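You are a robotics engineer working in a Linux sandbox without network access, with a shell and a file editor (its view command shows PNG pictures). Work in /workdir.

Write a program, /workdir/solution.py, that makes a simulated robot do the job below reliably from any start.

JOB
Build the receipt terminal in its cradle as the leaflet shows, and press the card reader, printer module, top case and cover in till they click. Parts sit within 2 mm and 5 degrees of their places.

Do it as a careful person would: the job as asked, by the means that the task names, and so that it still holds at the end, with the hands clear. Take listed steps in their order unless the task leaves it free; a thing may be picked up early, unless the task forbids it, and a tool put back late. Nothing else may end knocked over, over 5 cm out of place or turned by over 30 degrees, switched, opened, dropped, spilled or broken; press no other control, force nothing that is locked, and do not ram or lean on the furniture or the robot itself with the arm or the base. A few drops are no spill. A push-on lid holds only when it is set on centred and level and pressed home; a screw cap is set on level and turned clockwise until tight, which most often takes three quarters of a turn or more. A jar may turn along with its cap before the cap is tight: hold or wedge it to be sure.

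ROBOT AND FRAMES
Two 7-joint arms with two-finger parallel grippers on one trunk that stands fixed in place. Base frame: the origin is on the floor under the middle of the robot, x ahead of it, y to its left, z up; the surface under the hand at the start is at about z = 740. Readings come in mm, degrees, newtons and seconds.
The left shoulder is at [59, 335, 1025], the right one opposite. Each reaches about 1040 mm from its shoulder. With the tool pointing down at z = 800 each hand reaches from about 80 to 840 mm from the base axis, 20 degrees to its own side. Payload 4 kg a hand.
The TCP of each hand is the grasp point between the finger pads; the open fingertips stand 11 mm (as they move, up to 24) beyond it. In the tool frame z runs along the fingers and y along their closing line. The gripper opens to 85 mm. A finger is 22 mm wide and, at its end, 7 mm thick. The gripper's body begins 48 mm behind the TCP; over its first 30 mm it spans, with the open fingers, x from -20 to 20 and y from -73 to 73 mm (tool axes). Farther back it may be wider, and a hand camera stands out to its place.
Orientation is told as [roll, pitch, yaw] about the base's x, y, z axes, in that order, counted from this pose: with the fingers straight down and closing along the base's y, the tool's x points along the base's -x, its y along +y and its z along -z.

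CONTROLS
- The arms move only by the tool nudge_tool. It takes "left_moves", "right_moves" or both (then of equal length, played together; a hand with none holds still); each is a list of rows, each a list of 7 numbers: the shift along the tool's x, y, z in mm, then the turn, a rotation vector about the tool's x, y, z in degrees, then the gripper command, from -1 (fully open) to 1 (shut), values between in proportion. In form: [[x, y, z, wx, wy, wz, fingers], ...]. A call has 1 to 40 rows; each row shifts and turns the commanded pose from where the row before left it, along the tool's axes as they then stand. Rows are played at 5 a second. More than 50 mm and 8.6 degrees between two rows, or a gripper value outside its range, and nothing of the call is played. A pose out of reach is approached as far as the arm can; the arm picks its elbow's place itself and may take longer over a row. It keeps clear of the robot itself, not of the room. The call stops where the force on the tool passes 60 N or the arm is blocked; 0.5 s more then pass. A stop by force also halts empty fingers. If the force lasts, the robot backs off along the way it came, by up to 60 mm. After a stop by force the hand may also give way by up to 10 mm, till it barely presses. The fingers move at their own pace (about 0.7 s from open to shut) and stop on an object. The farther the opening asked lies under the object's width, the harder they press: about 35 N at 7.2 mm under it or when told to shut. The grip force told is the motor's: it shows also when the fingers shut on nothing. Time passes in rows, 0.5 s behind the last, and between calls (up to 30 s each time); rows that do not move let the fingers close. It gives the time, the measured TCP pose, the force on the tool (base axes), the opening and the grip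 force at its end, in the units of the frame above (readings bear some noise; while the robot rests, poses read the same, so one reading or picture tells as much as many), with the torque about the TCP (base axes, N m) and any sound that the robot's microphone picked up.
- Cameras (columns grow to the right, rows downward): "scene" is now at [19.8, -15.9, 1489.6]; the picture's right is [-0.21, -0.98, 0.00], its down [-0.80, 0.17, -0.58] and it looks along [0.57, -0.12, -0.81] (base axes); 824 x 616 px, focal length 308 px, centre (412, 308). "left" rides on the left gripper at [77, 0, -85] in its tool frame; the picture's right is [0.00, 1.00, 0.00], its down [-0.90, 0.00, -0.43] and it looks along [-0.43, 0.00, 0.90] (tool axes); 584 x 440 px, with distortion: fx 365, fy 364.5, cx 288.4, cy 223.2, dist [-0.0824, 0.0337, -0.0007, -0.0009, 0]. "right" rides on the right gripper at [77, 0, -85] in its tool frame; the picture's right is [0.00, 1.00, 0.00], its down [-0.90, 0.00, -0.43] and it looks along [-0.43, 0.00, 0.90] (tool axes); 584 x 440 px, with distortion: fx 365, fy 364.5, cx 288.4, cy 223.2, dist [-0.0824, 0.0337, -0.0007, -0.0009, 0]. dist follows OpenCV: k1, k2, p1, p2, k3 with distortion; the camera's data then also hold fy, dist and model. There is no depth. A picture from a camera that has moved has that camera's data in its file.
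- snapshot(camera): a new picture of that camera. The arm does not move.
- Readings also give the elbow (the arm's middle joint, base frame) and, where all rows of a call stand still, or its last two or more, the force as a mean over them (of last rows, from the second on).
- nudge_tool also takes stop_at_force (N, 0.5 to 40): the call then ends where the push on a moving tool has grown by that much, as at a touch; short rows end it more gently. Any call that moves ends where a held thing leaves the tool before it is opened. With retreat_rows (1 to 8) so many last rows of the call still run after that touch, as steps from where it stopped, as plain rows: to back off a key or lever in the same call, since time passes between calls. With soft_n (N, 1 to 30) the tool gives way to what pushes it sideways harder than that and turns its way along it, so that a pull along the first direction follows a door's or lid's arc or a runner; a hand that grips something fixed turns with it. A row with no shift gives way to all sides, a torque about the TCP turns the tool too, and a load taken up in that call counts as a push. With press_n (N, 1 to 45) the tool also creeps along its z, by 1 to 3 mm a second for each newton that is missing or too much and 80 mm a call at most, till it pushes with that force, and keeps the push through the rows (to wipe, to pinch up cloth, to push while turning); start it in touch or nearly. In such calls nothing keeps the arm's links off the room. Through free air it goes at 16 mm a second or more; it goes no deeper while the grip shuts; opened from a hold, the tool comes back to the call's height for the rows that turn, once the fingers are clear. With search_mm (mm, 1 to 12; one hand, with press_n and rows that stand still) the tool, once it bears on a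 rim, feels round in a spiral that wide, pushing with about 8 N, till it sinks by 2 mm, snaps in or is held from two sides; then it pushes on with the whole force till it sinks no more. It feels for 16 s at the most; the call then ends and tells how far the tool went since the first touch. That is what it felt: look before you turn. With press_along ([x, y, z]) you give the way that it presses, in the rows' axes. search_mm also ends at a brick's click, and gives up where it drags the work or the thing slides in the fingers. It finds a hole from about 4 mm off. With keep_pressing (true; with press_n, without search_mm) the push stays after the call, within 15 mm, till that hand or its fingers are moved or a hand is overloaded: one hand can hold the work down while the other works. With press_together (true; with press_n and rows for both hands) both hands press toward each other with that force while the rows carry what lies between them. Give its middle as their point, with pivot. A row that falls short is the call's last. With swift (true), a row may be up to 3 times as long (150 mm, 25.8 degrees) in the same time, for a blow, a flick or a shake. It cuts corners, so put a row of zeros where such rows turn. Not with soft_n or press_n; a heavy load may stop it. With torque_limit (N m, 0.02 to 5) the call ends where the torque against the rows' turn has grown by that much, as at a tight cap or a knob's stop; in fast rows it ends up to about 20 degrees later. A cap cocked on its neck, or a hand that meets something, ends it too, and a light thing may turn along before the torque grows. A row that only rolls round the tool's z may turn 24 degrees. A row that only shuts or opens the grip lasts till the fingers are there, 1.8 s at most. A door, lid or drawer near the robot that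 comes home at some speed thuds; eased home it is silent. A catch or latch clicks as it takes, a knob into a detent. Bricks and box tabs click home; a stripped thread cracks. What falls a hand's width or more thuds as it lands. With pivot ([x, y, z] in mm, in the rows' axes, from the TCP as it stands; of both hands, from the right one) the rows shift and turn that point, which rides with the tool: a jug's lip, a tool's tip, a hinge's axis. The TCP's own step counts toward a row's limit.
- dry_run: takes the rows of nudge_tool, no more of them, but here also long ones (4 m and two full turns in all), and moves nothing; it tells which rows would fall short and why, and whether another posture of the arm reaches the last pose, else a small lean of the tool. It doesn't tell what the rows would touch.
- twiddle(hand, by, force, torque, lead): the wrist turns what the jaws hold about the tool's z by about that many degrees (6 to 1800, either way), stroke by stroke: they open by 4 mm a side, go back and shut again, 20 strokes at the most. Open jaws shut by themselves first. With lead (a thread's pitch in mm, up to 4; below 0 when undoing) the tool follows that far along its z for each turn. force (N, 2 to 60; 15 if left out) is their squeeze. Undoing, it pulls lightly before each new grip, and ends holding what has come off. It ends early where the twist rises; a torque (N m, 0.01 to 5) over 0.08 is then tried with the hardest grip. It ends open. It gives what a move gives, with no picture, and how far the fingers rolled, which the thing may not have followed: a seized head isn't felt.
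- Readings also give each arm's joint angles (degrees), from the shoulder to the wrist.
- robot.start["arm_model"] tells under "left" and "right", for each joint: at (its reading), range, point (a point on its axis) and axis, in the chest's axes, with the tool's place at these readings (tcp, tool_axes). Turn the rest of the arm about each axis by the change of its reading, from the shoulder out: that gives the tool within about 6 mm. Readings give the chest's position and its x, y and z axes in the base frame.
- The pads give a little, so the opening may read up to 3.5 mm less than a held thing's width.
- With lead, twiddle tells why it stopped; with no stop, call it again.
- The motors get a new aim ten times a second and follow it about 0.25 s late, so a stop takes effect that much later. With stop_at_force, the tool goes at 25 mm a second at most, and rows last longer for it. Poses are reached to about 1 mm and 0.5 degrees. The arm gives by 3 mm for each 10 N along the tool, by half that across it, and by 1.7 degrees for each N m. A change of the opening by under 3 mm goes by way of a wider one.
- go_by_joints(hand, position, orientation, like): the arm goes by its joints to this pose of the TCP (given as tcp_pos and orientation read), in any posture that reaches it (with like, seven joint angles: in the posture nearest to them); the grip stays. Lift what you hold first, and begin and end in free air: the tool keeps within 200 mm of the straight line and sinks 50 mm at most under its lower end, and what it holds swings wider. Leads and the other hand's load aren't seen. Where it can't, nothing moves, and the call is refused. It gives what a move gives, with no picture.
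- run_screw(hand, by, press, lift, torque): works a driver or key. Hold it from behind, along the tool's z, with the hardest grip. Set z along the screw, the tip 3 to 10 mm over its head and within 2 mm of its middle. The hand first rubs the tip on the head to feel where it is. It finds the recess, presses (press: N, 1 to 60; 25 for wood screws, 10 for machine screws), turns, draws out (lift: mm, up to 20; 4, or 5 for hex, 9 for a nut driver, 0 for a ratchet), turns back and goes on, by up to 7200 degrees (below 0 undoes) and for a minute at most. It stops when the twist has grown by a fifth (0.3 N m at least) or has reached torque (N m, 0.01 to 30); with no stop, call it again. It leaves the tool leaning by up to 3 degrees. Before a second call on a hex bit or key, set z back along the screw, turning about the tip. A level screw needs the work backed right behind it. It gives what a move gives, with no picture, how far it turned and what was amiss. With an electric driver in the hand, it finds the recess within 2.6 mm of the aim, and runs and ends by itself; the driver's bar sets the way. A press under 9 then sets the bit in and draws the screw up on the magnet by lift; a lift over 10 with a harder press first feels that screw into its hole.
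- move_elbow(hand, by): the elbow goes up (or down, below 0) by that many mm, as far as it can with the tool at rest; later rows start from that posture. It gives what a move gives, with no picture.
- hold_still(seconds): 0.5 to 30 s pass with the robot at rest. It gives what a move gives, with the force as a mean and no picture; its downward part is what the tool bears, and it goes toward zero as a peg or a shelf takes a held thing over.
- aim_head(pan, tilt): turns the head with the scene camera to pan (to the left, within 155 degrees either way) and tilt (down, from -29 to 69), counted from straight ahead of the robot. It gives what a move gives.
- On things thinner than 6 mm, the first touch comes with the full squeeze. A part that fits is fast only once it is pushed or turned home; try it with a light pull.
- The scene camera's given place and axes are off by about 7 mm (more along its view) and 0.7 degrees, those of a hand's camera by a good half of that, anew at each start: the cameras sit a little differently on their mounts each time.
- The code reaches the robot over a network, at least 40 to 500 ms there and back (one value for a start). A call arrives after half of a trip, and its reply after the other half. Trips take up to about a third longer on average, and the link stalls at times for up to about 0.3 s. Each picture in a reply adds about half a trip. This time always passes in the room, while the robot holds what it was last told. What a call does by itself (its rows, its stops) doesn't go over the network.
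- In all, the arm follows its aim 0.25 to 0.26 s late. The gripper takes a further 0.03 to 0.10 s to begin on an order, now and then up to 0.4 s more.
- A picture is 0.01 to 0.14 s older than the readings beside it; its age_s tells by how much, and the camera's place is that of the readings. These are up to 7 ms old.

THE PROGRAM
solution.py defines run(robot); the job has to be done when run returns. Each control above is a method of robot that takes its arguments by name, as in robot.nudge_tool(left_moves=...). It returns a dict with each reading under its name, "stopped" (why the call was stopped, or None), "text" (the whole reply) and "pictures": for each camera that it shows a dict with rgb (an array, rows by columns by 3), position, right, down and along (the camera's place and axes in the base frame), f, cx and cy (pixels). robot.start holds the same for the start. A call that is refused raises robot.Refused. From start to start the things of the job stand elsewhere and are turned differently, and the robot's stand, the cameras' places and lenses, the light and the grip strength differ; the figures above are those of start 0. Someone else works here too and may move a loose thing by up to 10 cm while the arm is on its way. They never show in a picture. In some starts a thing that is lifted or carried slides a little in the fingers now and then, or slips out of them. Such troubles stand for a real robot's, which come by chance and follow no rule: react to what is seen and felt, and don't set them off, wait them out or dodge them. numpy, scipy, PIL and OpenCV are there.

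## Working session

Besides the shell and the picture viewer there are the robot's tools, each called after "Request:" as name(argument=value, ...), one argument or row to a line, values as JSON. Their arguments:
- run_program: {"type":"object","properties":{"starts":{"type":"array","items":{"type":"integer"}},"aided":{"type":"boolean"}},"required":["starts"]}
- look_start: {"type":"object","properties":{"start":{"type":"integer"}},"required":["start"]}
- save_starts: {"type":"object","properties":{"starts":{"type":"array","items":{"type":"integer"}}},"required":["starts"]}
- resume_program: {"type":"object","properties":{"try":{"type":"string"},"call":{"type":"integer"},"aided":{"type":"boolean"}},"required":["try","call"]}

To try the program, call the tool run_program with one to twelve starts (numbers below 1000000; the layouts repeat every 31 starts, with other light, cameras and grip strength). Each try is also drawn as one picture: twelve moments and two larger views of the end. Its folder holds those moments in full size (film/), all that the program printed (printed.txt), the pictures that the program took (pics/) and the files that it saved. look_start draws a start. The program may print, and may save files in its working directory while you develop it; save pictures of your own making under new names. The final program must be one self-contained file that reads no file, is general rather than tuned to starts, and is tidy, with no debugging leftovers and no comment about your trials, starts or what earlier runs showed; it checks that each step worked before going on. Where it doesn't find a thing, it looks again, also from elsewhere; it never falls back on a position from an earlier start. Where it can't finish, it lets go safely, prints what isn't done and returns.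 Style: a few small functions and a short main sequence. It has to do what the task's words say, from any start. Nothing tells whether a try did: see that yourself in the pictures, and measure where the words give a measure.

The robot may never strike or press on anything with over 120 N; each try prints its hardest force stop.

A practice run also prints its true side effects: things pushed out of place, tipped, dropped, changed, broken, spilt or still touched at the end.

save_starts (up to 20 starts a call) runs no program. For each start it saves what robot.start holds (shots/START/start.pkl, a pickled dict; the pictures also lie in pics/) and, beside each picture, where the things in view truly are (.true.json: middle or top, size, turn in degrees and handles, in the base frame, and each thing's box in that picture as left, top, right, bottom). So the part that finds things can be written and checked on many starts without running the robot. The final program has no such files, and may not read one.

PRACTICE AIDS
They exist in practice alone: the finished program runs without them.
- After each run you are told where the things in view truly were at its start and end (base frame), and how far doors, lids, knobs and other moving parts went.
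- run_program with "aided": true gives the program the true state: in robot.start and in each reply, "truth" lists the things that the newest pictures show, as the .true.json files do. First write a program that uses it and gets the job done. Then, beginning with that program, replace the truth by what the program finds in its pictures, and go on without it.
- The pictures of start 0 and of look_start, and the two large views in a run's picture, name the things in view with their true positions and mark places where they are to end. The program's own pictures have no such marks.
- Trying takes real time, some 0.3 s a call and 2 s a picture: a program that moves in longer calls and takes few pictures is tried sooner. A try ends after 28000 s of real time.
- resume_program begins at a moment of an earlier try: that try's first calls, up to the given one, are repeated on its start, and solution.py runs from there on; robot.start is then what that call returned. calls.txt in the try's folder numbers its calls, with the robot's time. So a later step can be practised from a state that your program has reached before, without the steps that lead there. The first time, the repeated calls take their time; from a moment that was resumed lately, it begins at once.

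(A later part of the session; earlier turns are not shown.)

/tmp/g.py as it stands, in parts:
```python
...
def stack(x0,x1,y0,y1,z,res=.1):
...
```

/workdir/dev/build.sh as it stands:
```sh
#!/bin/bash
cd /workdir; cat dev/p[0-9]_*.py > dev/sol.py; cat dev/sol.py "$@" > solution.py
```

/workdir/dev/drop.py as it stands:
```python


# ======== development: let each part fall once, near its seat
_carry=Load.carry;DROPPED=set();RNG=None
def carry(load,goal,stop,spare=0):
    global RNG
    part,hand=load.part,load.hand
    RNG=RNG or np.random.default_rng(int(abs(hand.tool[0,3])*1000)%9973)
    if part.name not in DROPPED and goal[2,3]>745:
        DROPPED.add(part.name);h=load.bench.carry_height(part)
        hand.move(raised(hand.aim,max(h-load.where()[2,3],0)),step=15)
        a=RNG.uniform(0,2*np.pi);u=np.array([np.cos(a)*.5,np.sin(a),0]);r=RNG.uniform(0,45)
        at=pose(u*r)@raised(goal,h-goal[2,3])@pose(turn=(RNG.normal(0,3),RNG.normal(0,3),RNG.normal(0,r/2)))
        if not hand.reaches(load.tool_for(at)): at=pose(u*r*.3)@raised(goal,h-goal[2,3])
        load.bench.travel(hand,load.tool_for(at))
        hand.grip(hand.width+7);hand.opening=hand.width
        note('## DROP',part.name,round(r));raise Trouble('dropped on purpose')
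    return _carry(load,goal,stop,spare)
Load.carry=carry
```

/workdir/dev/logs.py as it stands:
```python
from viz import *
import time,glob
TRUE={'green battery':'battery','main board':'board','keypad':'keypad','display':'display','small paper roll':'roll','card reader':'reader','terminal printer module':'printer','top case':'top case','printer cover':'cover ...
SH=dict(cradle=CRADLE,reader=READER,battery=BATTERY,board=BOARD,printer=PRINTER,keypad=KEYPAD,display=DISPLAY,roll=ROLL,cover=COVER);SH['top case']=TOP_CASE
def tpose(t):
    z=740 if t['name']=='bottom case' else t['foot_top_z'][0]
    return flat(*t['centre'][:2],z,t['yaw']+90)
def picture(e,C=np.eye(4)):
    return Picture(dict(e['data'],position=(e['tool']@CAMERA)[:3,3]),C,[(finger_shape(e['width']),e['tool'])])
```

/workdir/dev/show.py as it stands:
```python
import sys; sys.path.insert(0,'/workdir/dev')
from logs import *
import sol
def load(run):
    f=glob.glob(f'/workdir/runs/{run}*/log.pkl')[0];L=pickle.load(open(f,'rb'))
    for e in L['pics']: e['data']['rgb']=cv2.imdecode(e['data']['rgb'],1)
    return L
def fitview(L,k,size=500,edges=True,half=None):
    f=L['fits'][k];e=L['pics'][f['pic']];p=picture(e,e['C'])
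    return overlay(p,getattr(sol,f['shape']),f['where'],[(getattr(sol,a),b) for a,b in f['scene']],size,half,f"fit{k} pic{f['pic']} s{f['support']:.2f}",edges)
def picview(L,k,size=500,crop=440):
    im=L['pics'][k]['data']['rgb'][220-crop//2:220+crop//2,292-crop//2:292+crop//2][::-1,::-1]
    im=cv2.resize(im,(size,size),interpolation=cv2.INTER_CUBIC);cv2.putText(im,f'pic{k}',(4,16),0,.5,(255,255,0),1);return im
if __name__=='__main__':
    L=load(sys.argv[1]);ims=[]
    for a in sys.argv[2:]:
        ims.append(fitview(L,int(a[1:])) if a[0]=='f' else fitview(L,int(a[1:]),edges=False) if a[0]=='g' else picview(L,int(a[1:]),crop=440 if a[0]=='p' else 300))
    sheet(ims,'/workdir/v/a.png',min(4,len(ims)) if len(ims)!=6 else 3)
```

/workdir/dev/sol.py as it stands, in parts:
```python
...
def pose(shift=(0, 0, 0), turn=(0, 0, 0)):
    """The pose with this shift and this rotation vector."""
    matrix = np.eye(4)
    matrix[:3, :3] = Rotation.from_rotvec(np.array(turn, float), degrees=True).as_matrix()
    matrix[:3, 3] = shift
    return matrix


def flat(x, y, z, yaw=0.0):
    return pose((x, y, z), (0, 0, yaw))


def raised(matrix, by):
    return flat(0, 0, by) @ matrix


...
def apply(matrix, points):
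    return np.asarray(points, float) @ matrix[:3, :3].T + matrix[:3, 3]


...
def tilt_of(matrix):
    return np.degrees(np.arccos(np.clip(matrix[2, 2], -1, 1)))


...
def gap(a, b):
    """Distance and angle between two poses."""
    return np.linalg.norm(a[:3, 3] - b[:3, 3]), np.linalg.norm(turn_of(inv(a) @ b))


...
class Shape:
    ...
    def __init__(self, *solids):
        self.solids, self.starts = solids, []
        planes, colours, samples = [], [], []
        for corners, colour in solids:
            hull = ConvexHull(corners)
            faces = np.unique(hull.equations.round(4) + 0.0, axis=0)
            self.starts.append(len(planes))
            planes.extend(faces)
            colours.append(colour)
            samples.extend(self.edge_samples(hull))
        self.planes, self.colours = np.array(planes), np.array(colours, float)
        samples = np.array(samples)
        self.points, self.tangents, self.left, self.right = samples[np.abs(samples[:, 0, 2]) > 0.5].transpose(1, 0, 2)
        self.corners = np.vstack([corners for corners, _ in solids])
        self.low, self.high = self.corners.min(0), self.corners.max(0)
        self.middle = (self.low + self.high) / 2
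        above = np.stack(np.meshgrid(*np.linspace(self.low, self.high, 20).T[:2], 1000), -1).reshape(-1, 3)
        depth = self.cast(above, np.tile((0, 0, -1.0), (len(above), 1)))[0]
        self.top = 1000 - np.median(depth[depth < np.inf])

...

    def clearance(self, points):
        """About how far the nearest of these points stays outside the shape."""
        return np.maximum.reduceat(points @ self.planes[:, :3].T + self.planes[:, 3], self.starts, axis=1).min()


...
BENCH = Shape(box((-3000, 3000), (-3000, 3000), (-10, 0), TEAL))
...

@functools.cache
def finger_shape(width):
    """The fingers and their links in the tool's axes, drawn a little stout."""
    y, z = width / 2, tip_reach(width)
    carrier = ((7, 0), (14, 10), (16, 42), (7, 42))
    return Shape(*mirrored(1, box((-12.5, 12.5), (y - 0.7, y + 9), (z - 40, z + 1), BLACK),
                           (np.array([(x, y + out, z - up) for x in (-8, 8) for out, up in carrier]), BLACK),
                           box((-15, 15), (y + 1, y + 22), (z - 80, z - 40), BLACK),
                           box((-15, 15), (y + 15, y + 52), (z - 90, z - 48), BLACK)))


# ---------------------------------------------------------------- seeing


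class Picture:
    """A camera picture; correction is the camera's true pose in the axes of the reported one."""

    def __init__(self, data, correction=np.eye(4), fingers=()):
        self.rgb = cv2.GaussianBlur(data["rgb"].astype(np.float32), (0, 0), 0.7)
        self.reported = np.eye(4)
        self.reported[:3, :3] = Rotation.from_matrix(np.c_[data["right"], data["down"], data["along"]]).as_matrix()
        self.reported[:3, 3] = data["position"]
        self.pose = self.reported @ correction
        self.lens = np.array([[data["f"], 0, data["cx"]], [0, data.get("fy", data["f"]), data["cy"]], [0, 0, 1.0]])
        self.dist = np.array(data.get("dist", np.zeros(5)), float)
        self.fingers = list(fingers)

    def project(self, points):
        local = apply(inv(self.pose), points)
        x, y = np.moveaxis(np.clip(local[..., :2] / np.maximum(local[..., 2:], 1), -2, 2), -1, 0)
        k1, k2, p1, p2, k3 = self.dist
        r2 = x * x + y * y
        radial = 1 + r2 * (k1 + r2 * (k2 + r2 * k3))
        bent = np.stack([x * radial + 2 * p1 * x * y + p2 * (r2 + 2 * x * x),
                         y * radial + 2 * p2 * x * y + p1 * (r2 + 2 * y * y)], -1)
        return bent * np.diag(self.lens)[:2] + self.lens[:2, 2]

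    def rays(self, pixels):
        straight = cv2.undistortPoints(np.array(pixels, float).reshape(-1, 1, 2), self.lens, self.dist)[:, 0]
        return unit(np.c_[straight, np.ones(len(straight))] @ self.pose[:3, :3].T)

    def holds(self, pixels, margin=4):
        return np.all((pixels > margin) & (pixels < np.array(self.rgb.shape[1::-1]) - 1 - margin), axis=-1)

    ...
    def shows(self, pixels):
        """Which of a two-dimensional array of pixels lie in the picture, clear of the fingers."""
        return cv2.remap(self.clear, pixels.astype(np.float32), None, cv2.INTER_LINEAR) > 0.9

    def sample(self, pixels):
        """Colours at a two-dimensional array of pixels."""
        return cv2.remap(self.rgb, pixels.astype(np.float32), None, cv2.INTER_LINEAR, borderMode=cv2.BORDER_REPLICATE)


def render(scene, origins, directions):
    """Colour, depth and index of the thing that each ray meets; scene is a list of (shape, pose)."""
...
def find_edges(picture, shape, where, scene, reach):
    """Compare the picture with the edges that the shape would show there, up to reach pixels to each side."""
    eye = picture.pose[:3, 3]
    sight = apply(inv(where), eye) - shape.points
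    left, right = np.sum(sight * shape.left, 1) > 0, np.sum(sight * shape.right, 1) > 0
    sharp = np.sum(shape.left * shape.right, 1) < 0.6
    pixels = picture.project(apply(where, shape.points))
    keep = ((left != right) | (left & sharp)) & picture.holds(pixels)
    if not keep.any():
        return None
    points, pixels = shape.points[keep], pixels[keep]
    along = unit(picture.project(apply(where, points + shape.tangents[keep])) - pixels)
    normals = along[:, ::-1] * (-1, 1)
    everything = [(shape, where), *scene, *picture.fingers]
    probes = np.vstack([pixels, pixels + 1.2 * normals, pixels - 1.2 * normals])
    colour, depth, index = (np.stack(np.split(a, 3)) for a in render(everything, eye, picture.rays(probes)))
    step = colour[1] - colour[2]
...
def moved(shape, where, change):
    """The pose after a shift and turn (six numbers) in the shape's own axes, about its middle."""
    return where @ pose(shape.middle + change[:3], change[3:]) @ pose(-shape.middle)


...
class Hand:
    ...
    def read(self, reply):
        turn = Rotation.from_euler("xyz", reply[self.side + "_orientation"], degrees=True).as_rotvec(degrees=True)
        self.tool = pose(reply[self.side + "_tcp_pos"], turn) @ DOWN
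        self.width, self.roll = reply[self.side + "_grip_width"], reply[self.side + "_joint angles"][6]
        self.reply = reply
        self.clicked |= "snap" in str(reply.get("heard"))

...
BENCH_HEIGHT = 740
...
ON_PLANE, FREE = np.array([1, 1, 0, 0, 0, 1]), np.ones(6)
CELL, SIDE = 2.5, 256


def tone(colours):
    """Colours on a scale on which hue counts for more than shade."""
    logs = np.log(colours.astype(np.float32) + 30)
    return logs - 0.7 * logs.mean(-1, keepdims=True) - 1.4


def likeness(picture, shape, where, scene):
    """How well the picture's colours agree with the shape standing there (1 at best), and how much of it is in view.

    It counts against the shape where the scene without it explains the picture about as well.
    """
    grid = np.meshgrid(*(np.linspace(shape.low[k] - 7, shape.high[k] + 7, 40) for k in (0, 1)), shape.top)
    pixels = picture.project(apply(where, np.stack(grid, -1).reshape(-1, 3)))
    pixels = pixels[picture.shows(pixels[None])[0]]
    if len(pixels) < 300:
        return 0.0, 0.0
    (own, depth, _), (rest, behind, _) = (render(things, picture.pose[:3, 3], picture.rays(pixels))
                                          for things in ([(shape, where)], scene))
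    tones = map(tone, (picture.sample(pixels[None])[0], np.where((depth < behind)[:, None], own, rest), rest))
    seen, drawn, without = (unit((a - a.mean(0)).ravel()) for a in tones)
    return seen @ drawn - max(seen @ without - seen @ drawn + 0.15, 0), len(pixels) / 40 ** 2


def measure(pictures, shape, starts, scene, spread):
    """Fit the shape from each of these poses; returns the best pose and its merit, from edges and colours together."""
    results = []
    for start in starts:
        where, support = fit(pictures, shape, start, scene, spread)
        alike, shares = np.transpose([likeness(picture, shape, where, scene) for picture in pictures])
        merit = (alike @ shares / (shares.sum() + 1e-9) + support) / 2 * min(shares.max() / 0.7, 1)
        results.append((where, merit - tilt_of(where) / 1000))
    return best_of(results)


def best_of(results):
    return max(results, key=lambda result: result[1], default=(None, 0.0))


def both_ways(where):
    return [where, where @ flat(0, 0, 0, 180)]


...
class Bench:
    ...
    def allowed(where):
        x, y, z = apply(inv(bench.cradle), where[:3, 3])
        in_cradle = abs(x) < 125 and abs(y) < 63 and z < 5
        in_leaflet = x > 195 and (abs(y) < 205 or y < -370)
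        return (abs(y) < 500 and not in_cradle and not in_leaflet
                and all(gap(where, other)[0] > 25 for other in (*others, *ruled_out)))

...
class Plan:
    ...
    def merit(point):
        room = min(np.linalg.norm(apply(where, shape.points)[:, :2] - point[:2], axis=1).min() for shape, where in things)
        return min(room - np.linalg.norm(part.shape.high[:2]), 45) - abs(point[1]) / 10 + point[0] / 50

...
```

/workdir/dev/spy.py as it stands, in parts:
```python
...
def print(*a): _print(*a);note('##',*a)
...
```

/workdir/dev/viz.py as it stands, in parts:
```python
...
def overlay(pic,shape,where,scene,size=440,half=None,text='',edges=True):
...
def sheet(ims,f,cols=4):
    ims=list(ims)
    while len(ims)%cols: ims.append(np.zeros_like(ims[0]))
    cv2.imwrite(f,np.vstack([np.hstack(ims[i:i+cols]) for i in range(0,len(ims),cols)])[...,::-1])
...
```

```bash
cd /workdir; bash dev/sum.sh 014; grep -n "pic \|DROP" runs/014_start6/trace.txt | grep -v fit | sed -n 20,40p | cut -c1-100; grep -n "pic \|DROP" runs/014_start11/trace.txt | grep -v fit | sed -n 20,70p | cut -c1-70
```

```text
== 014_start11

card l0 
  ## DROP card reader 40
  ## Starting again: dropped on purpose.
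  close card reader [537.44 75.4 740. 0. 0. 177.54] 0.03 ASKEW(561.1,72.0,758.7,0.2,-0.4,-26.3 m0.84) lv-0.02
card l50 STAGE
card l0  L(0.2,-0.2,0.1) F(0.3)! I(-0.2,-0.1,0.9 t0.2 s0.9 c0.3,-0.4)
batte l0 
  ## DROP battery 16
  ## Starting again: dropped on purpose.
  close battery [575.63 51.55 740. 0. 0. 177.53] 0.04 ASKEW(488.9,-76.3,727.4,4.4,3.2,74.8 m0.49) lv0.01
  spotted battery [429.25 274.44 740. 0. 0. -74.18] 0.52
  close battery [433.6 262.99 740. 0. 0. 105.56] 0.36 ASKEW(499.2,285.5,738.2,-18.4,5.5,-15.4 m0.45) lv0.37
  close battery [539.39 54.16 740. 0. 0. -4.2 ] 0.23 ASKEW(488.7,-80.3,729.7,-12.3,-3.6,-103.0 m0.49) lv0.13
  spotted battery [695.13 328.97 740. 0. 0. -89.66] 0.52
  close battery [695.14 326.46 740. 0. 0. -89.76] 0.33 ASKEW(703.3,328.2,729.6,4.5,-1.3,-90.3 m0.41) lv0.3
  close battery [643.41 61.39 740. 0. 0. 178.16] -0.03 ASKEW(785.0,46.5,783.9,19.8,-19.1,94.8 m0.25) lv0.15
  ## Stopped: the battery is not to be seen. Not done: battery, main board, printer module, keypad, display, top case, paper roll, cover.
== 014_start6

card l1 
  ## DROP card reader 2
  ## Starting again: dropped on purpose.
  close card reader [616.86 58.84 740. 0. 0. -0.28] -0.02 ASKEW(616.6,60.0,752.9,0.3,-0.6,-1.1 m0.82) lv-0.01
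card l115 STAGE
  ## Starting again: the fingers met something at the card reader.
  close card reader [616.65 59.98 740. 0. 0. -1. ] -0.01 ASKEW(617.1,59.5,752.9,0.2,0.5,-1.0 m0.82) lv-0.02
card l131 STAGE
  ## Starting again: the fingers met something at the card reader.
  close card reader [617.19 59.48 740. 0. 0. -0.88] -0.01 ASKEW(617.3,59.4,753.0,0.3,-0.6,-1.0 m0.82) lv-0.02
card l189 STAGE
  ## Starting again: the fingers met something at the card reader.
  close card reader [617.14 59.61 740. 0. 0. -0.92] -0.02 ASKEW(617.2,60.2,752.8,0.7,-0.2,-1.1 m0.82) lv-0.02
card l290 STAGE
  ## Starting again: the fingers met something at the card reader.
  close card reader [617.07 60.2 740. 0. 0. -1.02] -0.01 ASKEW(617.2,59.9,752.5,0.3,-0.2,-1.1 m0.82) lv-0.01
card l429 STAGE
  ## Starting again: the fingers met something at the card reader.
  close card reader [617.26 59.99 740. 0. 0. -0.94] -0.01 ASKEW(617.1,59.5,753.1,0.3,-0.5,-0.5 m0.81) lv-0.02
card l414 STAGE
  ## Starting again: the fingers met something at the card reader.
  close card reader [617.12 59.53 740. 0. 0. 179.77] -0.07 ASKEW(609.2,40.2,764.0,-10.7,-4.9,17.7 m0.76) lv-0.12
card l310 STAGE
  ## Starting again: the fingers met something at the card reader.
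  close card reader [608.69 40.82 740. -0. -0. -161.93] -0.15 ASKEW(610.6,39.4,764.2,-10.8,-4.3,17.4 m0.78) lv-0.13
card l365 STAGE
  ## Starting again: the fingers met something at the card reader.
  close card reader [610.29 40.7 740. 0. 0. 17.93] -0.15 ASKEW(612.3,39.0,764.0,-11.2,-2.7,17.5 m0.8) lv-0.12
card l422 STAGE
  ## Starting again: the fingers met something at the card reader.
  ## Stopped: the card reader did not go in. Not done: card reader, battery, main board, printer module, keypad, display, top case, paper roll, cover.
44:63 pic 19 left [740.3  70.2 845.4] F [0.05, -0.11, 0.25]
56:66 pic 20 left [501.9  13.6 859.3] F [-0.03, 0.11, -0.08]
58:69 pic 21 left [476.4  28.1 857.6] F [-0.05, 0.11, 0.09]
64:72 pic 22 left [493.9  29.4 831.4] F [0.0, -0.11, 0.0]
69:77 pic 23 left [493.9  29.  766.9] F [0.34, -0.07, 0.1]
75:## DROP card reader 2
79:86 pic 24 left [627.5  44.6 858.6] F [0.15, -0.01, -0.2]
81:89 pic 25 left [599.1  55.8 858.4] F [0.21, -0.42, -0.03]
86:92 pic 26 left [599.6  14.2 921.7] F [0.25, -0.05, -0.38]
88:95 pic 27 left [633.6 104.  921.8] F [-0.01, -0.13, -0.06]
95:98 pic 28 left [617.   59.4 832.7] F [0.29, 0.13, -0.07]
102:106 pic 29 left [627.2  46.4 858.4] F [-0.19, 0.07, 0.03]
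104:109 pic 30 left [599.8  56.6 858.8] F [-0.3, 0.2, 0.04]
109:112 pic 31 left [599.   15.5 921.5] F [-0.27, 0.17, -0.3]
111:115 pic 32 left [633.2 104.5 921.1] F [0.26, 0.18, 0.1]
118:118 pic 33 left [617.2  59.6 831.7] F [-0.17, 0.35, 0.13]
125:126 pic 34 left [628.6  46.  858.1] F [0.03, 0.13, 0.21]
127:129 pic 35 left [599.7  56.  858.4] F [0.19, 0.1, -0.18]
132:132 pic 36 left [600.2  14.7 921.2] F [0.19, -0.03, 0.01]
134:135 pic 37 left [634.  104.  921.6] F [-0.14, -0.13, 0.38]
141:138 pic 38 left [616.7  59.4 831.5] F [0.25, 0.09, -0.29]
46:65 pic 19 left [652.3  64.6 845.4] F [0.27, -0.18, 0.18]
60:70 pic 20 right [606.8 -46.8 858.2] F [0.11, -0.15, -0.07]
62:73 pic 21 right [580.6 -55.8 858.9] F [-0.11, 0.38, 0.23]
70:78 pic 22 left [597.4 -59.9 831.4] F [0.23, 0.0, -0.02]
75:83 pic 23 left [596.6 -59.6 767.6] F [0.07, 0.17, -0.23]
81:## DROP card reader 40
85:92 pic 24 left [547.6  60.6 858.3] F [-0.07, 0.07, 0.16]
87:95 pic 25 left [519.9  73.3 858.9] F [0.13, 0.06, -0.19]
92:98 pic 26 left [517.9  31.8 919.8] F [-0.21, 0.13, -0.01]
94:101 pic 27 left [557.5 119.7 924.1] F [-0.09, 0.25, 0.0]
101:104 pic 28 left [560.7  71.8 830.6] F [-0.11, -0.19, -0.05]
107:110 pic 29 left [561.1  72.2 786.3] F [0.01, 0.14, -0.18]
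113:115 pic 30 left [365.2  -1.2 781.7] F [-0.03, -0.2, -0.15]
124:125 pic 31 left [370.9 -16.  857.5] F [0.19, 0.31, 0.08]
126:128 pic 32 left [347.3   5.2 859.8] F [-0.05, -0.21, -0.19]
132:131 pic 33 left [364.4   0.6 830.5] F [-0.11, -0.11, -0.22]
137:136 pic 34 left [364.7   1.5 767.5] F [0.08, -0.01, 0.25]
144:142 pic 35 left [524.1  62.1 789.6] F [-0.24, -0.05, 0.12]
160:153 pic 36 left [529.   41.8 884.6] F [-0.25, -0.01, -0.26]
162:156 pic 37 left [496.1  59.  882.1] F [0.31, -0.07, -0.05]
167:159 pic 38 left [734.8 163.9 862.7] F [0.14, 0.01, 0.03]
169:162 pic 39 left [709.6 167.9 863.2] F [0.03, 0.04, 0.04]
175:165 pic 40 left [720.1 172.6 832.9] F [-0.04, -0.18, 0.28]
180:170 pic 41 left [720.3 172.9 770.8] F [0.12, 0.11, 0.19]
186:## DROP battery 16
190:179 pic 42 left [594.   31.5 862.4] F [0.0, 0.2, -0.11]
192:182 pic 43 left [565.5  43.4 862. ] F [0.0, 0.15, 0.21]
197:185 pic 44 left [564.    2.  926.2] F [-0.24, -0.12, 0.11]
199:188 pic 45 left [602.8  90.3 927.2] F [-0.11, 0.05, 0.06]
205:191 pic 46 left [ 420.5  338.8 1004.5] F [0.05, -0.07, -0.25]
208:195 pic 47 left [ 650.6  329.5 1006.8] F [0.0, -0.19, -0.1]
210:198 pic 48 left [ 650.2  109.2 1006.5] F [-0.01, -0.05, -0.08]
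213:202 pic 49 left [ 420.1  110.2 1004.8] F [0.19, 0.03, 0.15]
216:206 pic 50 right [ 419.8 -341.4 1005.1] F [-0.11, -0.02, -0.1]
218:209 pic 51 right [ 649.4 -328.9 1005.5] F [0.12, 0.01, 0.12]
221:213 pic 52 right [ 650.  -109.3 1004.9] F [-0.17, 0.0, -0.33]
223:216 pic 53 right [ 419.5 -108.3 1005.3] F [-0.11, -0.18, -0.02]
227:220 pic 54 left [444.5 261.8 862.6] F [0.09, 0.12, 0.11]
229:223 pic 55 left [414.6 266.  863.9] F [0.29, 0.1, 0.25]
235:227 pic 56 left [425.4 226.6 926.7] F [0.13, 0.11, 0.36]
237:230 pic 57 left [434.5 321.9 927.1] F [-0.35, -0.26, -0.21]
243:233 pic 58 left [549.7  46.6 861.3] F [0.06, -0.14, -0.21]
245:236 pic 59 left [523.1  56.7 863.4] F [-0.09, 0.01, -0.17]
250:239 pic 60 left [519.2  17.7 926.7] F [0.06, -0.2, -0.11]
252:242 pic 61 left [561.8 103.3 926. ] F [-0.13, -0.15, -0.22]
258:245 pic 62 left [ 418.2  339.3 1004.5] F [0.02, -0.21, -0.02]
260:248 pic 63 left [ 648.9  329.6 1007.3] F [0.07, 0.04, -0.22]
262:251 pic 64 left [ 649.8  111.1 1002.9] F [0.01, -0.02, 0.03]
264:254 pic 65 left [ 421.2  110.2 1005.5] F [0.07, 0.01, -0.17]
267:258 pic 66 right [ 421.2 -337.6 1005.4] F [-0.07, 0.09, 0.07]
269:261 pic 67 right [ 647.8 -330.2 1004.5] F [0.11, -0.05, 0.01]
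```

```bash
cd /workdir; python dev/show.py 014_start11 p42 p43 p44 p45; cp v/a.png v/b.png; python dev/show.py 014_start6 q24 q25 p26 p27; sed -n 88,101p runs/014_start6/trace.txt | cut -c1-200
```

```text
95 pic 27 left [633.6 104.  921.8] F [-0.01, -0.13, -0.06]
askew card reader [616.62  59.99 752.94   0.26  -0.58  -1.07] 0.82
   fit 7 pic 24 READER [0. 0. 0. 0. 0. 0.] s 0.0
   fit 8 pic 24 READER [-0.  0.  0.  0.  0.  0.] s 0.0
level [616.57  59.97 740.     0.     0.   178.93] -0.01
## plan card reader left 115 Grip(x=0, z=3.5, direction=90, width=28, lean=9, fits_case=True) [ 0. -0.  0.] [504.55  -0.14 740.     0.     0.     0.  ]
96 l 20 617.0 59.4 832.5 | -0.3 -0.5 89.0 F -0.1 0.1 -1.3 w 51.7  
98 pic 28 left [617.   59.4 832.7] F [0.29, 0.13, -0.07]
   fit 9 pic 28 READER [ 0.07  0.01 -0.   -0.   -0.    0.07] s 0.95
99 l 3 615.8 60.1 792.6 | -0.6 -0.1 89.1 F 0.2 -0.6 2.3 w 38.0  
100 l 7 stop_a=6 615.8 60.1 792.5 | -0.4 -0.2 89.1 F -0.7 0.2 2.5 w 38.0 FORCE 
## Starting again: the fingers met something at the card reader.
102 l 6 615.5 59.4 849.9 | -0.6 -0.2 89.1 F -0.5 0.1 -0.1 w 38.0  
104 l 5 627.1 46.3 858.3 | 0.0 0.1 128.8 F -0.6 -0.6 0.3 w 85.3  
```

View /workdir/v/b.png

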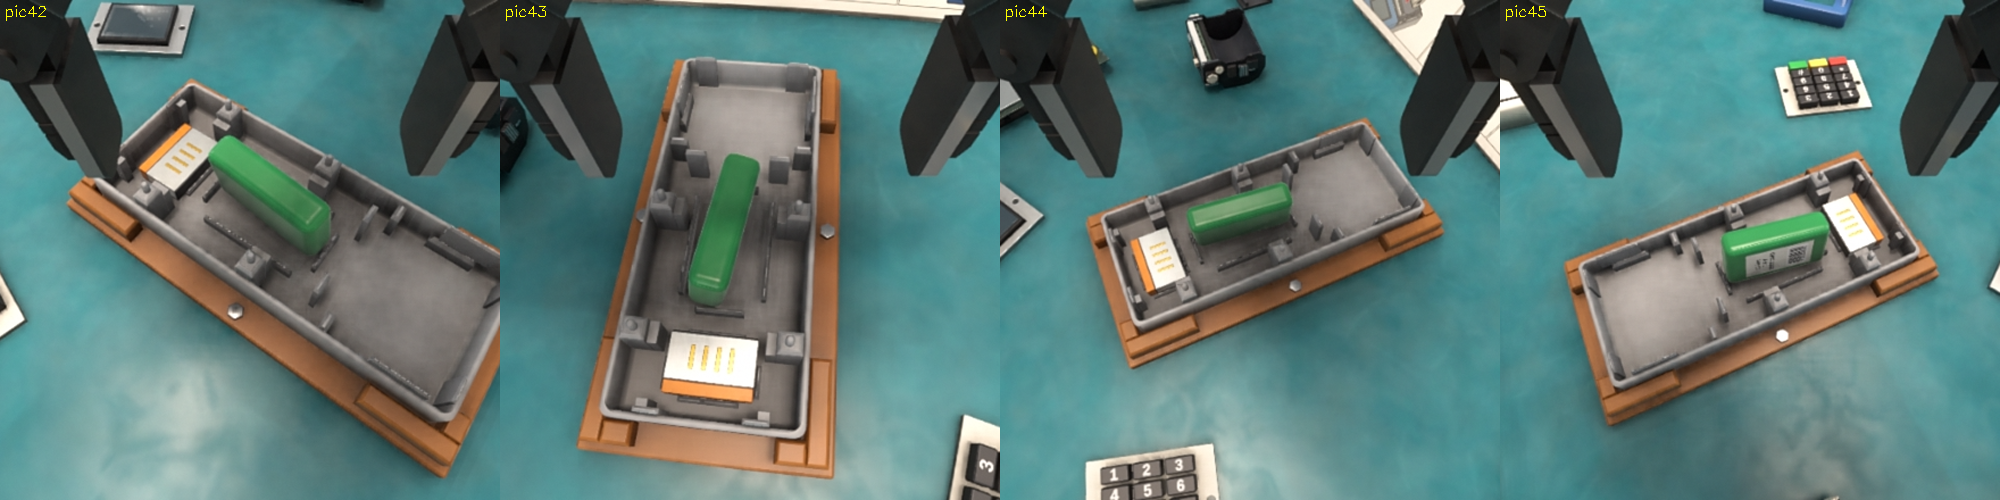

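View /workdir/v/a.png

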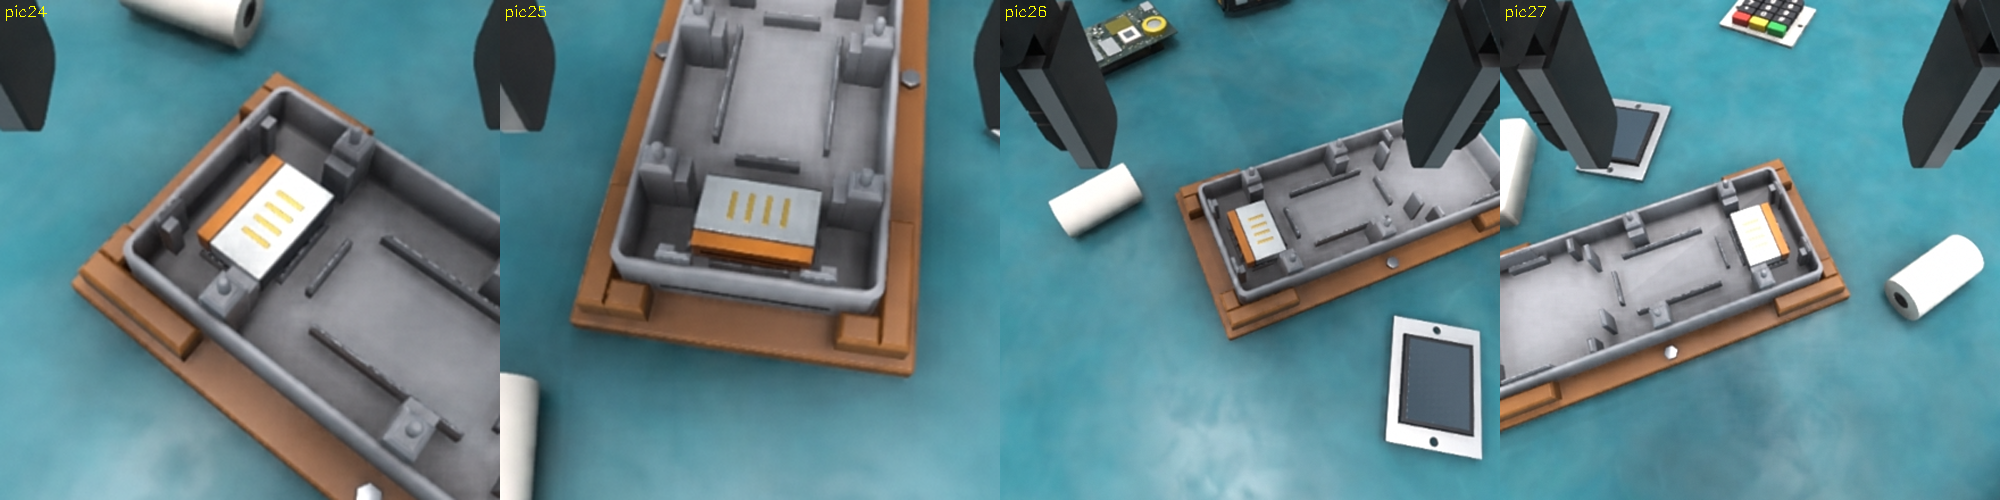

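```bash
cd /workdir; for d in runs/00[89]* runs/01[0-3]*; do echo "$(basename $d): $(grep -h '^##' $d/trace.txt | grep -v '## plan' | sed 's/## //' | tr '\n' '|' | cut -c1-420)"; done
```

```text
008_start11: right [-1.6   3.19 -5.48] [ 0.39  0.05 -0.35] [595.18  60.   740.  ] 0.16809392964018782 0.18625194617271393|left [ 1.7   0.11 -3.29] [-0.19  0.28  0.46] [595.26  59.96 740.  ] -0.1251120198533538 0.24787734585679536|reader left 0.0 Grip(x=0, z=4.2, direction=90, width=28, lean=18) [ 0. -0.  0.]|reader touch [0.71 0.68 3.7 ]|reader press [ 2.06 -0.27 -0.19] ]|reader sits [2.6  0.02 0.  ] 0.7482517482517482|battery le
009_start11: l 520 0 -0.1, 0.1 -0.3, 0.1 -0.6,-0.1  0.3,-0.5  0.0,-0.2  0.2,-0.1  0.3, 0.7 off [0. 0.] [0.2 0.  0.  0. ]|l 520 1 -0.3, 0.5 -0.3,-0.7 -0.4, 0.3 -0.2,-0.2  1.2,-0.2  0.2,-0.4  0.0,-0.2 off [-0.1  0.6] [ 0.7  0.  -0.1  0.1]|l 520 2  0.0,-0.3  0.0,-0.2  0.4,-0.5 -0.6, 0.7 -0.5,-0.8 -0.7, 0.7  0.7,-0.5 off [0.5 0.6] [ 1.   0.1 -0.  -0. ]|l 520 3  0.1,-0.8 -0.3, 0.2 -0.1, 0.0 -0.2, 0.1 -0.1, 0.2 -0.2, 0.2  0.1, 0.0 off 
010_start11: right [-1.73  2.95 -5.4 ] [ 0.33  0.08 -0.11] [595.1   60.06 740.  ] -0.057190869355527696 0.2003632514653913|left [ 2.05  0.49 -3.28] [-0.1   0.23  0.36] [595.18  60.01 740.  ] -0.03457392116136408 0.22279613335735793|reader left 0.0 Grip(x=0, z=6, direction=90, width=28, lean=12) [ 0. -0.  0.]|the left hand did not get to its place (stopped in row 3 (left hand): the held thing left the tool; the commanded pose is n
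010_start18: right [-1.72  0.2  -9.18] [0.03 0.11 0.5 ] [595.15 -39.82 740.  ] -0.028564227062116858 0.21736238826766713|left [-0.65  0.18 -8.69] [-0.35 -0.5   0.45] [595.18 -39.77 740.  ] 0.005020504343751877 0.22876906091763208|reader left 0.0 Grip(x=0, z=6, direction=90, width=28, lean=12) [ 0. -0.  0.]|the left hand did not get to its place (stopped in row 3 (left hand): the held thing left the tool; the commanded pose is now
010_start9: right [ 0.95 -0.89 -1.99] [ 0.42 -0.32 -0.01] [594.88 -89.78 740.  ] 0.0111332707430006 0.21102050082495988|left [-0.46  1.74  1.36] [0.32 0.08 0.28] [594.82 -89.78 740.  ] -0.023444808180521658 0.1918010061484596|[[ 6.4  9.6 13.  12.5 15.4 15.9]|reader left 0.0 Grip(x=0, z=6, direction=90, width=28, lean=12) [ 0. -0.  0.]|the left hand did not get to its place (stopped in row 3 (left hand): the held thing left the t
011_start36: Starting again: the left hand did not get to its place (stopped in row 5 (left hand): the held thing left the tool; the commanded pose is now the measured one).|Stopped: the left hand did not get to its place (None). Not done: main board, printer module, keypad, display, top case, paper roll, cover.|
011_start42: Starting again: the fingers met something over the card reader.|Stopped: the paper roll is not to be seen. Not done: paper roll, cover.|
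011_start59: Starting again: the battery is not where it was.|The terminal is built.|
012_start36: Starting again: the battery is not in the fingers.|The terminal is built.|
012_start37: Starting again: the display is not where it was.|The terminal is built.|
012_start42: The terminal is built.|
013_start31: Starting again: the printer module is not in the fingers.|Starting again: the printer module is not in the fingers.|Stopped: the printer module is not to be seen. Not done: printer module, keypad, display, top case, paper roll, cover.|
013_start32: Starting again: the cover is not in the fingers.|The terminal is built.|
013_start33: Starting again: the fingers met something over the keypad.|The terminal is built.|
013_start35: Starting again: the left hand did not get to its place (stopped in row 12 (left hand): the held thing left the tool; the commanded pose is now the measured one).|Starting again: the right hand did not get to its place (stopped in row 11 (right hand): the held thing left the tool; the commanded pose is now the measured one).|The terminal is built.|
013_start41: Starting again: the right hand did not get to its place (stopped in row 9 (right hand): the held thing left the tool; the commanded pose is now the measured one).|The terminal is built.|
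013_start44: The terminal is built.|
013_start51: Starting again: the display is not in the fingers.|Starting again: the display is not in the fingers.|Stopped: the display is not to be seen. Not done: display, top case, paper roll, cover.|
013_start55: The terminal is built.|
```

```bash
cd /workdir; mkdir -p dev/old && cp dev/p?_*.py dev/old/; cat /tmp/f.py; cat dev/viz.py; cat dev/t_detect.py; grep -h "^inspect" runs/01[23]*/trace.txt | python -c "
import sys,re,numpy as np,collections
D=collections.defaultdict(list)
for l in sys.stdin:
    n=l.split('[')[0];v=[float(x) for x in re.findall(r'\[([^\]]*)\]',l)[0].split()];D[n].append(v+[float(l.split('] ')[1].split()[0])])
np.set_printoptions(suppress=True,precision=1,linewidth=200)
for n,v in D.items(): v=np.array(v);print(n,len(v),v.min(0),v.max(0))
"
```

```text
import sys,os; os.environ['OMP_NUM_THREADS']='1';os.environ['OPENBLAS_NUM_THREADS']='1';sys.path.insert(0,'dev')
from logs import *
import json
from multiprocessing import Pool
def one(s):
    T={}
    for c in ['scene','left','right']:
        for t in json.load(open(f'shots/{s}/pics/000_{c}.true.json'))['things']:
            if t['name'] in TRUE: T[TRUE[t['name']]]=t
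    class R: start=pickle.load(open(f'shots/{s}/start.pkl','rb'))
    b=Bench(R);b.case=b.cradle=tpose(T['cradle']);N={id(v):k for k,v in SH.items()}
    for p in b.parts: p.where=tpose(T[N[id(p.shape)]])
    b.fixtures=[(BOARD_REST,b.parts[2].where)]
    out=[];t=time.time()
    for p in b.parts:
        o=''
        for k in range(3):
            try: P=choose_plan(b,p)
            except Trouble: o+='--';break
            o+=f"{P.hand.side[0]}{P.cost:.0f}g{p.grips.index(P.grip)}/{np.linalg.norm(lean_of(P.tool)):.0f}"+('' if P.seats else '>')
            p.where=P.goal
            if P.seats: break
        if '>' in o or '-' in o or P.cost>16: out.append(N[id(p.shape)][:4]+':'+o)
        p.where=b.seats(p)[0]
    return f'{s:2} {b.cradle[:2,3]} {time.time()-t:.0f}s '+' '.join(out)
for r in Pool(2).imap(one,range(31)): print(r)
import sys; sys.path.insert(0,'/workdir/dev')
from sol import *
import pickle
def overlay(pic,shape,where,scene,size=440,half=None,text='',edges=True):
    c=pic.project(apply(where,shape.corners)); mid=(c.min(0)+c.max(0))/2
    half=half or max((c.max(0)-c.min(0)).max()/2+12,30)
    half=min(half,300); k=size/(2*half)
    M=np.array([[-k,0,size/2+k*mid[0]],[0,-k,size/2+k*mid[1]]])
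    im=cv2.warpAffine(pic.rgb,M,(size,size),flags=cv2.INTER_CUBIC).clip(0,255).astype(np.uint8)
    e=find_edges(pic,shape,where,scene,4) if edges else None
    if e is not None:
        f,s=e.nearest_peak(np.zeros(len(e.points)),1.0)
        for p,ok in zip(e.pixels@M[:,:2].T+M[:,2],(s>.25)&(abs(f)<1.2)):
            cv2.circle(im,(int(p[0]*16),int(p[1]*16)),18,(0,255,0) if ok else (255,0,255),-1,cv2.LINE_AA,4)
    for i,t in enumerate(text.split('\n')):
        cv2.putText(im,t,(4,16+16*i),0,.5,(0,0,0),3);cv2.putText(im,t,(4,16+16*i),0,.5,(255,255,0),1)
    return im
def sheet(ims,f,cols=4):
    ims=list(ims)
    while len(ims)%cols: ims.append(np.zeros_like(ims[0]))
    cv2.imwrite(f,np.vstack([np.hstack(ims[i:i+cols]) for i in range(0,len(ims),cols)])[...,::-1])
def mount(side): return np.array([[0,-.9026,-.4305,77],[1,0,0,0],[0,-.4305,.9026,-85],[0,0,0,1]])
def six(T): return np.r_[T[:3,3],turn_of(T)].round(2)
np.set_printoptions(suppress=True,linewidth=200)
import sys,os; os.environ['OMP_NUM_THREADS']='1';os.environ['OPENBLAS_NUM_THREADS']='1';sys.path.insert(0,'/workdir/dev')
from show import *
from multiprocessing import Pool
cv2.setNumThreads(1)
def one(f):
    L=pickle.load(open(f,'rb'))
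    if 'log' in L: E=[e for e in L['log'] if e['tag']=='survey'];T={TRUE[k]:v for k,v in L['truth'].items() if k in TRUE}
    else:
        E=L['pics'][:8];T=L['first']
        for e in E: e['data']['rgb']=cv2.imdecode(e['data']['rgb'],1)
    P=[picture(e) for e in E];out=[];t=time.time()
    for n,sh in SH.items():
        W0=tpose(T[n]);W,m=detect(P,sh,[W0[2,3]],TABLE);d,a=gap(W,W0)
        if n in('display','roll'): a=min(a,180-a)
        out.append(f"{n[:4]} {m:.2f}"+(f" !{d:.0f}/{a:.0f}" if d>7 or a>4 else ''))
    return f.split('/')[-2]+' '+' | '.join(out)+f' {time.time()-t:.0f}s'
if __name__=='__main__':
    F=[f for a in sys.argv[1:] for f in sorted(glob.glob(f'/workdir/runs/{a}*/log.pkl'))]
    for r in Pool(2).imap(one,F): print(r)
inspect card reader  11 [-0.2 -0.1  0.   0.   0.  -0.7  0.9] [0.  0.1 0.  0.  0.  1.  1. ]
inspect battery  11 [-0.1 -0.6  0.   0.   0.  -0.3  0.7] [0.8 0.5 0.  0.  0.  0.5 0.9]
inspect main board  11 [-0.2 -0.5  0.   0.   0.  -0.2  0.7] [0.8 0.1 0.  0.  0.  0.1 0.8]
inspect printer module  10 [ 0.3 -0.2  0.   0.   0.  -0.7  0.6] [0.6 0.1 0.  0.  0.  0.6 0.8]
inspect keypad  10 [-0.2 -0.2  0.   0.   0.  -0.4  0.8] [0.5 0.5 0.  0.  0.  0.2 0.9]
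inspect display  9 [-0.1 -0.3  0.   0.   0.  -0.2  1. ] [0.9 0.4 0.  0.  0.  0.4 1. ]
inspect top case  9 [-0.6 -0.3  0.   0.   0.  -0.2  0.8] [0.4 0.3 0.  0.  0.  0.1 0.9]
inspect paper roll  9 [-1.8 -0.9  0.   0.   0.  -0.6  1. ] [1.5 1.  0.  0.  0.  0.6 1. ]
inspect cover  9 [-0.6 -0.8  0.   0.   0.  -0.2  0.9] [1.4 0.4 0.  0.  0.  0.3 1. ]
```

```bash
cd /workdir; python - <<'P'
def sub(f, old, new):
    s=open(f).read(); assert s.count(old)==1,(f,old,s.count(old)); open(f,'w').write(s.replace(old,new))
def between(f,a,b,new):
    s=open(f).read(); i=s.index(a); j=s.index(b,i) if b else len(s); open(f,'w').write(s[:i]+new+s[j:])
p1,p2,p3,p4,p5,p6=[__import__('glob').glob(f'dev/p{k}_*.py')[0] for k in range(1,7)]
sub(p1,"""        samples = np.array(samples)
        self.points, self.tangents, self.left, self.right = samples[np.abs(samples[:, 0, 2]) > 0.5].transpose(1, 0, 2)
""","""        self.points, self.tangents, self.left, self.right = np.transpose(samples, (1, 0, 2))
""")
sub(p1,"""        self.middle = (self.low + self.high) / 2
""","""        self.middle, self.size = (self.low + self.high) / 2, self.high - self.low
""")
sub(p1,"""    def clearance(self, points):""","""    def lowest(self, where):
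        return apply(where, self.corners)[:, 2].min()

    def laid(self, turn):
        \"\"\"The pose in which the shape, turned by this rotation vector, stands on the ground over the origin.\"\"\"
        turned = pose(turn=turn) @ pose(-self.middle)
        return raised(turned, -self.lowest(turned))

    def clearance(self, points):""")
sub(p2,"""    keep = ((left != right) | (left & sharp)) & picture.holds(pixels)
""","""    in_shadow = (np.abs(shape.points[:, 2]) <= 0.5) & (tilt_of(where) < 45)
    keep = ((left != right) | (left & sharp)) & picture.holds(pixels) & ~in_shadow
""")
sub(p4,"""CELL, SIDE = 2.5, 256
""","""CELL, SIDE = 2.5, 256
UPRIGHT, OVERTURNED = (0, 0, 0), ((180, 0, 0), (90, 0, 0), (-90, 0, 0), (0, 90, 0), (0, -90, 0))
""")
sub(p4,"""    grid = np.meshgrid(*(np.linspace(shape.low[k] - 7, shape.high[k] + 7, 40) for k in (0, 1)), shape.top)
    pixels = picture.project(apply(where, np.stack(grid, -1).reshape(-1, 3)))
""","""    spans, up = list(np.linspace(shape.low - 7, shape.high + 7, 40).T), np.abs(where[2, :3]).argmax()
    spans[up] = shape.top if tilt_of(where) < 45 else shape.middle[up]
    pixels = picture.project(apply(where, np.stack(np.meshgrid(*spans), -1).reshape(-1, 3)))
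""")
sub(p4,"""        results.append((where, merit - tilt_of(where) / 1000))
""","""        sunk = max(BENCH_HEIGHT - 2 - shape.lowest(where), 0)
        results.append((where, merit - min(tilt_of(where), 30) / 1000 - sunk / 50))
""")
between(p4,"@functools.cache\ndef top_view",None,'''@functools.cache
def top_view(shape, turn, yaw):
    """The shape on the bench from straight above: three planes of contrast, rows along x and columns along y."""
    where = flat(0, 0, 0, yaw) @ shape.laid(turn)
    half = np.abs(apply(where, shape.corners)).max(0) + 7
    x, y = (np.arange(-round(h / CELL), round(h / CELL) + 1) * CELL for h in half[:2])
    origins = np.stack(np.meshgrid(x, y, 200, indexing="ij"), -1).reshape(-1, 3)
    colour = render([(shape, where), (BENCH, np.eye(4))], origins, np.tile((0, 0, -1.0), (len(origins), 1)))[0]
    view = tone(cv2.GaussianBlur(colour.reshape(len(x), len(y), 3), (0, 0), 0.6))
    return (view - view.mean((0, 1))).transpose(2, 0, 1)


def match_maps(picture, shape, turn, grid):
    """For each heading, how like the shape's top view the picture is round each point of this level grid."""
    pixels = picture.project(grid)
    view, shown = tone(cv2.GaussianBlur(picture.sample(pixels), (0, 0), 0.6)), picture.shows(pixels)
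    view[~shown] = np.median(view[shown], axis=0)
    spectrum, squares, maps = rfft2(view.transpose(2, 0, 1)), np.sum(view ** 2, 2), []
    for yaw in range(0, 360, 12):
        template = top_view(shape, turn, yaw)
        size = np.array(template.shape[1:])
        product = irfft2(np.sum(spectrum * rfft2(template, view.shape[:2]).conj(), 0)) / size.prod()
        means, power = (cv2.blur(a, size[::-1].tolist()) for a in (view, squares))
        drawn = 3 * np.mean(template ** 2)
        seen = np.maximum(power - np.einsum("rck,rck->rc", means, means), 0.2 * drawn)
        maps.append(np.pad(product[:1 - size[0], :1 - size[1]], np.c_[size // 2, size // 2]) / np.sqrt(drawn * seen))
    return np.array(maps)


def sightings(pictures, shape, turn, height, cells):
    """Where the pictures together look most like the turned shape standing at this height, as (match, pose)."""
    eye, ahead, laid = pictures[0].pose[:3, 3], pictures[0].pose[:3, 2], shape.laid(turn)
    top = shape.top if turn == UPRIGHT else 2 * apply(laid, shape.middle)[2]
    middle = eye + ahead * (height + top - eye[2]) / ahead[2]
    grid = middle + CELL * np.dstack([*np.indices((cells, cells)) - cells / 2, np.zeros((cells, cells))])
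    maps = sum(match_maps(picture, shape, turn, grid) for picture in pictures) / len(pictures)
    best, yaws = maps.max(0), 12 * maps.argmax(0)
    peaks = zip(*np.nonzero((best == cv2.dilate(best, np.ones((11, 11)))) & (best > 0.12)))
    return [(best[peak], flat(*grid[peak][:2], height, yaws[peak]) @ laid) for peak in peaks]


def detect(pictures, shape, heights, scene, allowed=lambda where: True):
    """The shape's most likely level pose in any one of these pictures, among those allowed, and its merit."""
    found = [(match, where, picture) for picture in pictures for height in heights
             for match, where in sightings([picture], shape, UPRIGHT, height, 256) if allowed(where)]
    results = []
    for _, where, picture in sorted(found, key=lambda sighting: -sighting[0])[:16]:
        results.append(measure([picture], shape, both_ways(where), scene, (4, 4, 0, 0, 0, 6)))
        if len(results) > 3 and best_of(results)[1] > 0.7:
            break
    return best_of(results)


def tilted_starts(pictures, shape, turn, scene, allowed):
    """Rough poses, at any height and tilt, in which the turned shape would look like the pictures; the best first."""
    found = [(match, where) for height in range(BENCH_HEIGHT, BENCH_HEIGHT + 65, 8)
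             for match, where in sightings(pictures, shape, turn, height, 128) if allowed(where)]
    starts = []
    for _, where in sorted(found, key=lambda sighting: -sighting[0])[:12]:
        middle = apply(where, shape.middle)
        starts += [pose(middle, (x, y, 0)) @ flat(0, 0, 0, yaw) @ pose(-middle) @ where
                   for x in (-20, 0, 20) for y in (-20, 0, 20) for yaw in (0, 180)]
    return sorted(starts, key=lambda start: -sum(np.prod(likeness(view, shape, start, scene)) for view in pictures))


def detect_askew(pictures, shape, scene, allowed):
    """The pose and merit of a shape that may lie anyhow and on other things, from views of one place from all sides."""
    results = []
    for turn in (UPRIGHT, *OVERTURNED):
        rough = [measure(pictures, shape, [start], scene, (4, 4, 4, 7, 7, 7))
                 for start in tilted_starts(pictures, shape, turn, scene, allowed)[:10]]
        for where, _ in sorted(rough, key=lambda result: -result[1])[:2]:
            flips = [moved(shape, where, np.r_[0, 0, 0, flip]) for flip in (UPRIGHT, *180 * np.eye(3))]
            results.append(measure(pictures, shape, flips, scene, (2, 2, 2, 4, 4, 4)))
        results = [(where, merit) for where, merit in results + rough if allowed(where)]
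        if best_of(results)[1] > 0.7:
            break
    return best_of(results)
''')
sub(p4,"CELL, SIDE = 2.5, 256","CELL = 2.5")
P
cat > /tmp/t.py <<'P'
import sys,os; os.environ['OMP_NUM_THREADS']='1';os.environ['OPENBLAS_NUM_THREADS']='1';sys.path.insert(0,'/workdir/dev')
from show import *
from multiprocessing import Pool
cv2.setNumThreads(1)
def one(a):
    r,k=a;L=load(r);f=L['askew'][k];scene=[(getattr(sol,a),b) for a,b in f['scene']];sh=getattr(sol,f['shape'])
    P=[picture(L['pics'][k],L['pics'][k]['C']) for k in f['pics']];t=time.time()
    others=[b for a,b in f['scene'][3:] if a!='BOARD_REST' and np.linalg.norm((b[:2,3]-f['scene'][1][1][:2,3])/(110,45))>1]
    W,m=detect_askew(P,sh,scene,lambda w:all(gap(w,o)[0]>25 for o in others))
    txt=f"{r} {k} {f['shape']} mid {apply(W,sh.middle).round(1)} up {W[2,:3].round(2)} m {m:.2f} was {f['merit']:.2f} {time.time()-t:.0f}s"
    return txt,[overlay(p,sh,W,scene,250,None,f'{r[-7:]} {k} {m:.2f}',True) for p in P]
A=[(a.split(':')[0],int(k)) for a in sys.argv[1:] for k in a.split(':')[1].split(',')];ims=[]
for txt,im in Pool(2).imap(one,A): print(txt);ims+=im+[im[0]*0]*(4-len(im))
sheet(ims,'/workdir/v/a.png',8)
P
bash dev/build.sh dev/spy.py dev/drop.py; python /tmp/t.py 014_start11:0,1,2,3,4 014_start6:7
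```

```text
014_start11 0 READER mid [561.   72.1 763.4] up [-0.01  0.01  1.  ] m 0.84 was 0.84 27s
014_start11 1 BATTERY mid [578.3  61.7 773. ] up [ 0.05 -0.99  0.15] m 0.70 was 0.49 88s
014_start11 2 BATTERY mid [430.5 261.7 750.1] up [ 0.01 -0.16  0.99] m 0.38 was 0.45 115s
014_start11 3 BATTERY mid [578.6  61.9 772.9] up [ 0.07 -0.98  0.17] m 0.70 was 0.49 175s
014_start11 4 BATTERY mid [766.1 458.7 759.5] up [-0.24  0.01 -0.97] m 0.27 was 0.41 101s
014_start6 7 READER mid [610.2  40.2 769. ] up [ 0.05 -0.2   0.98] m 0.79 was 0.78 22s
```

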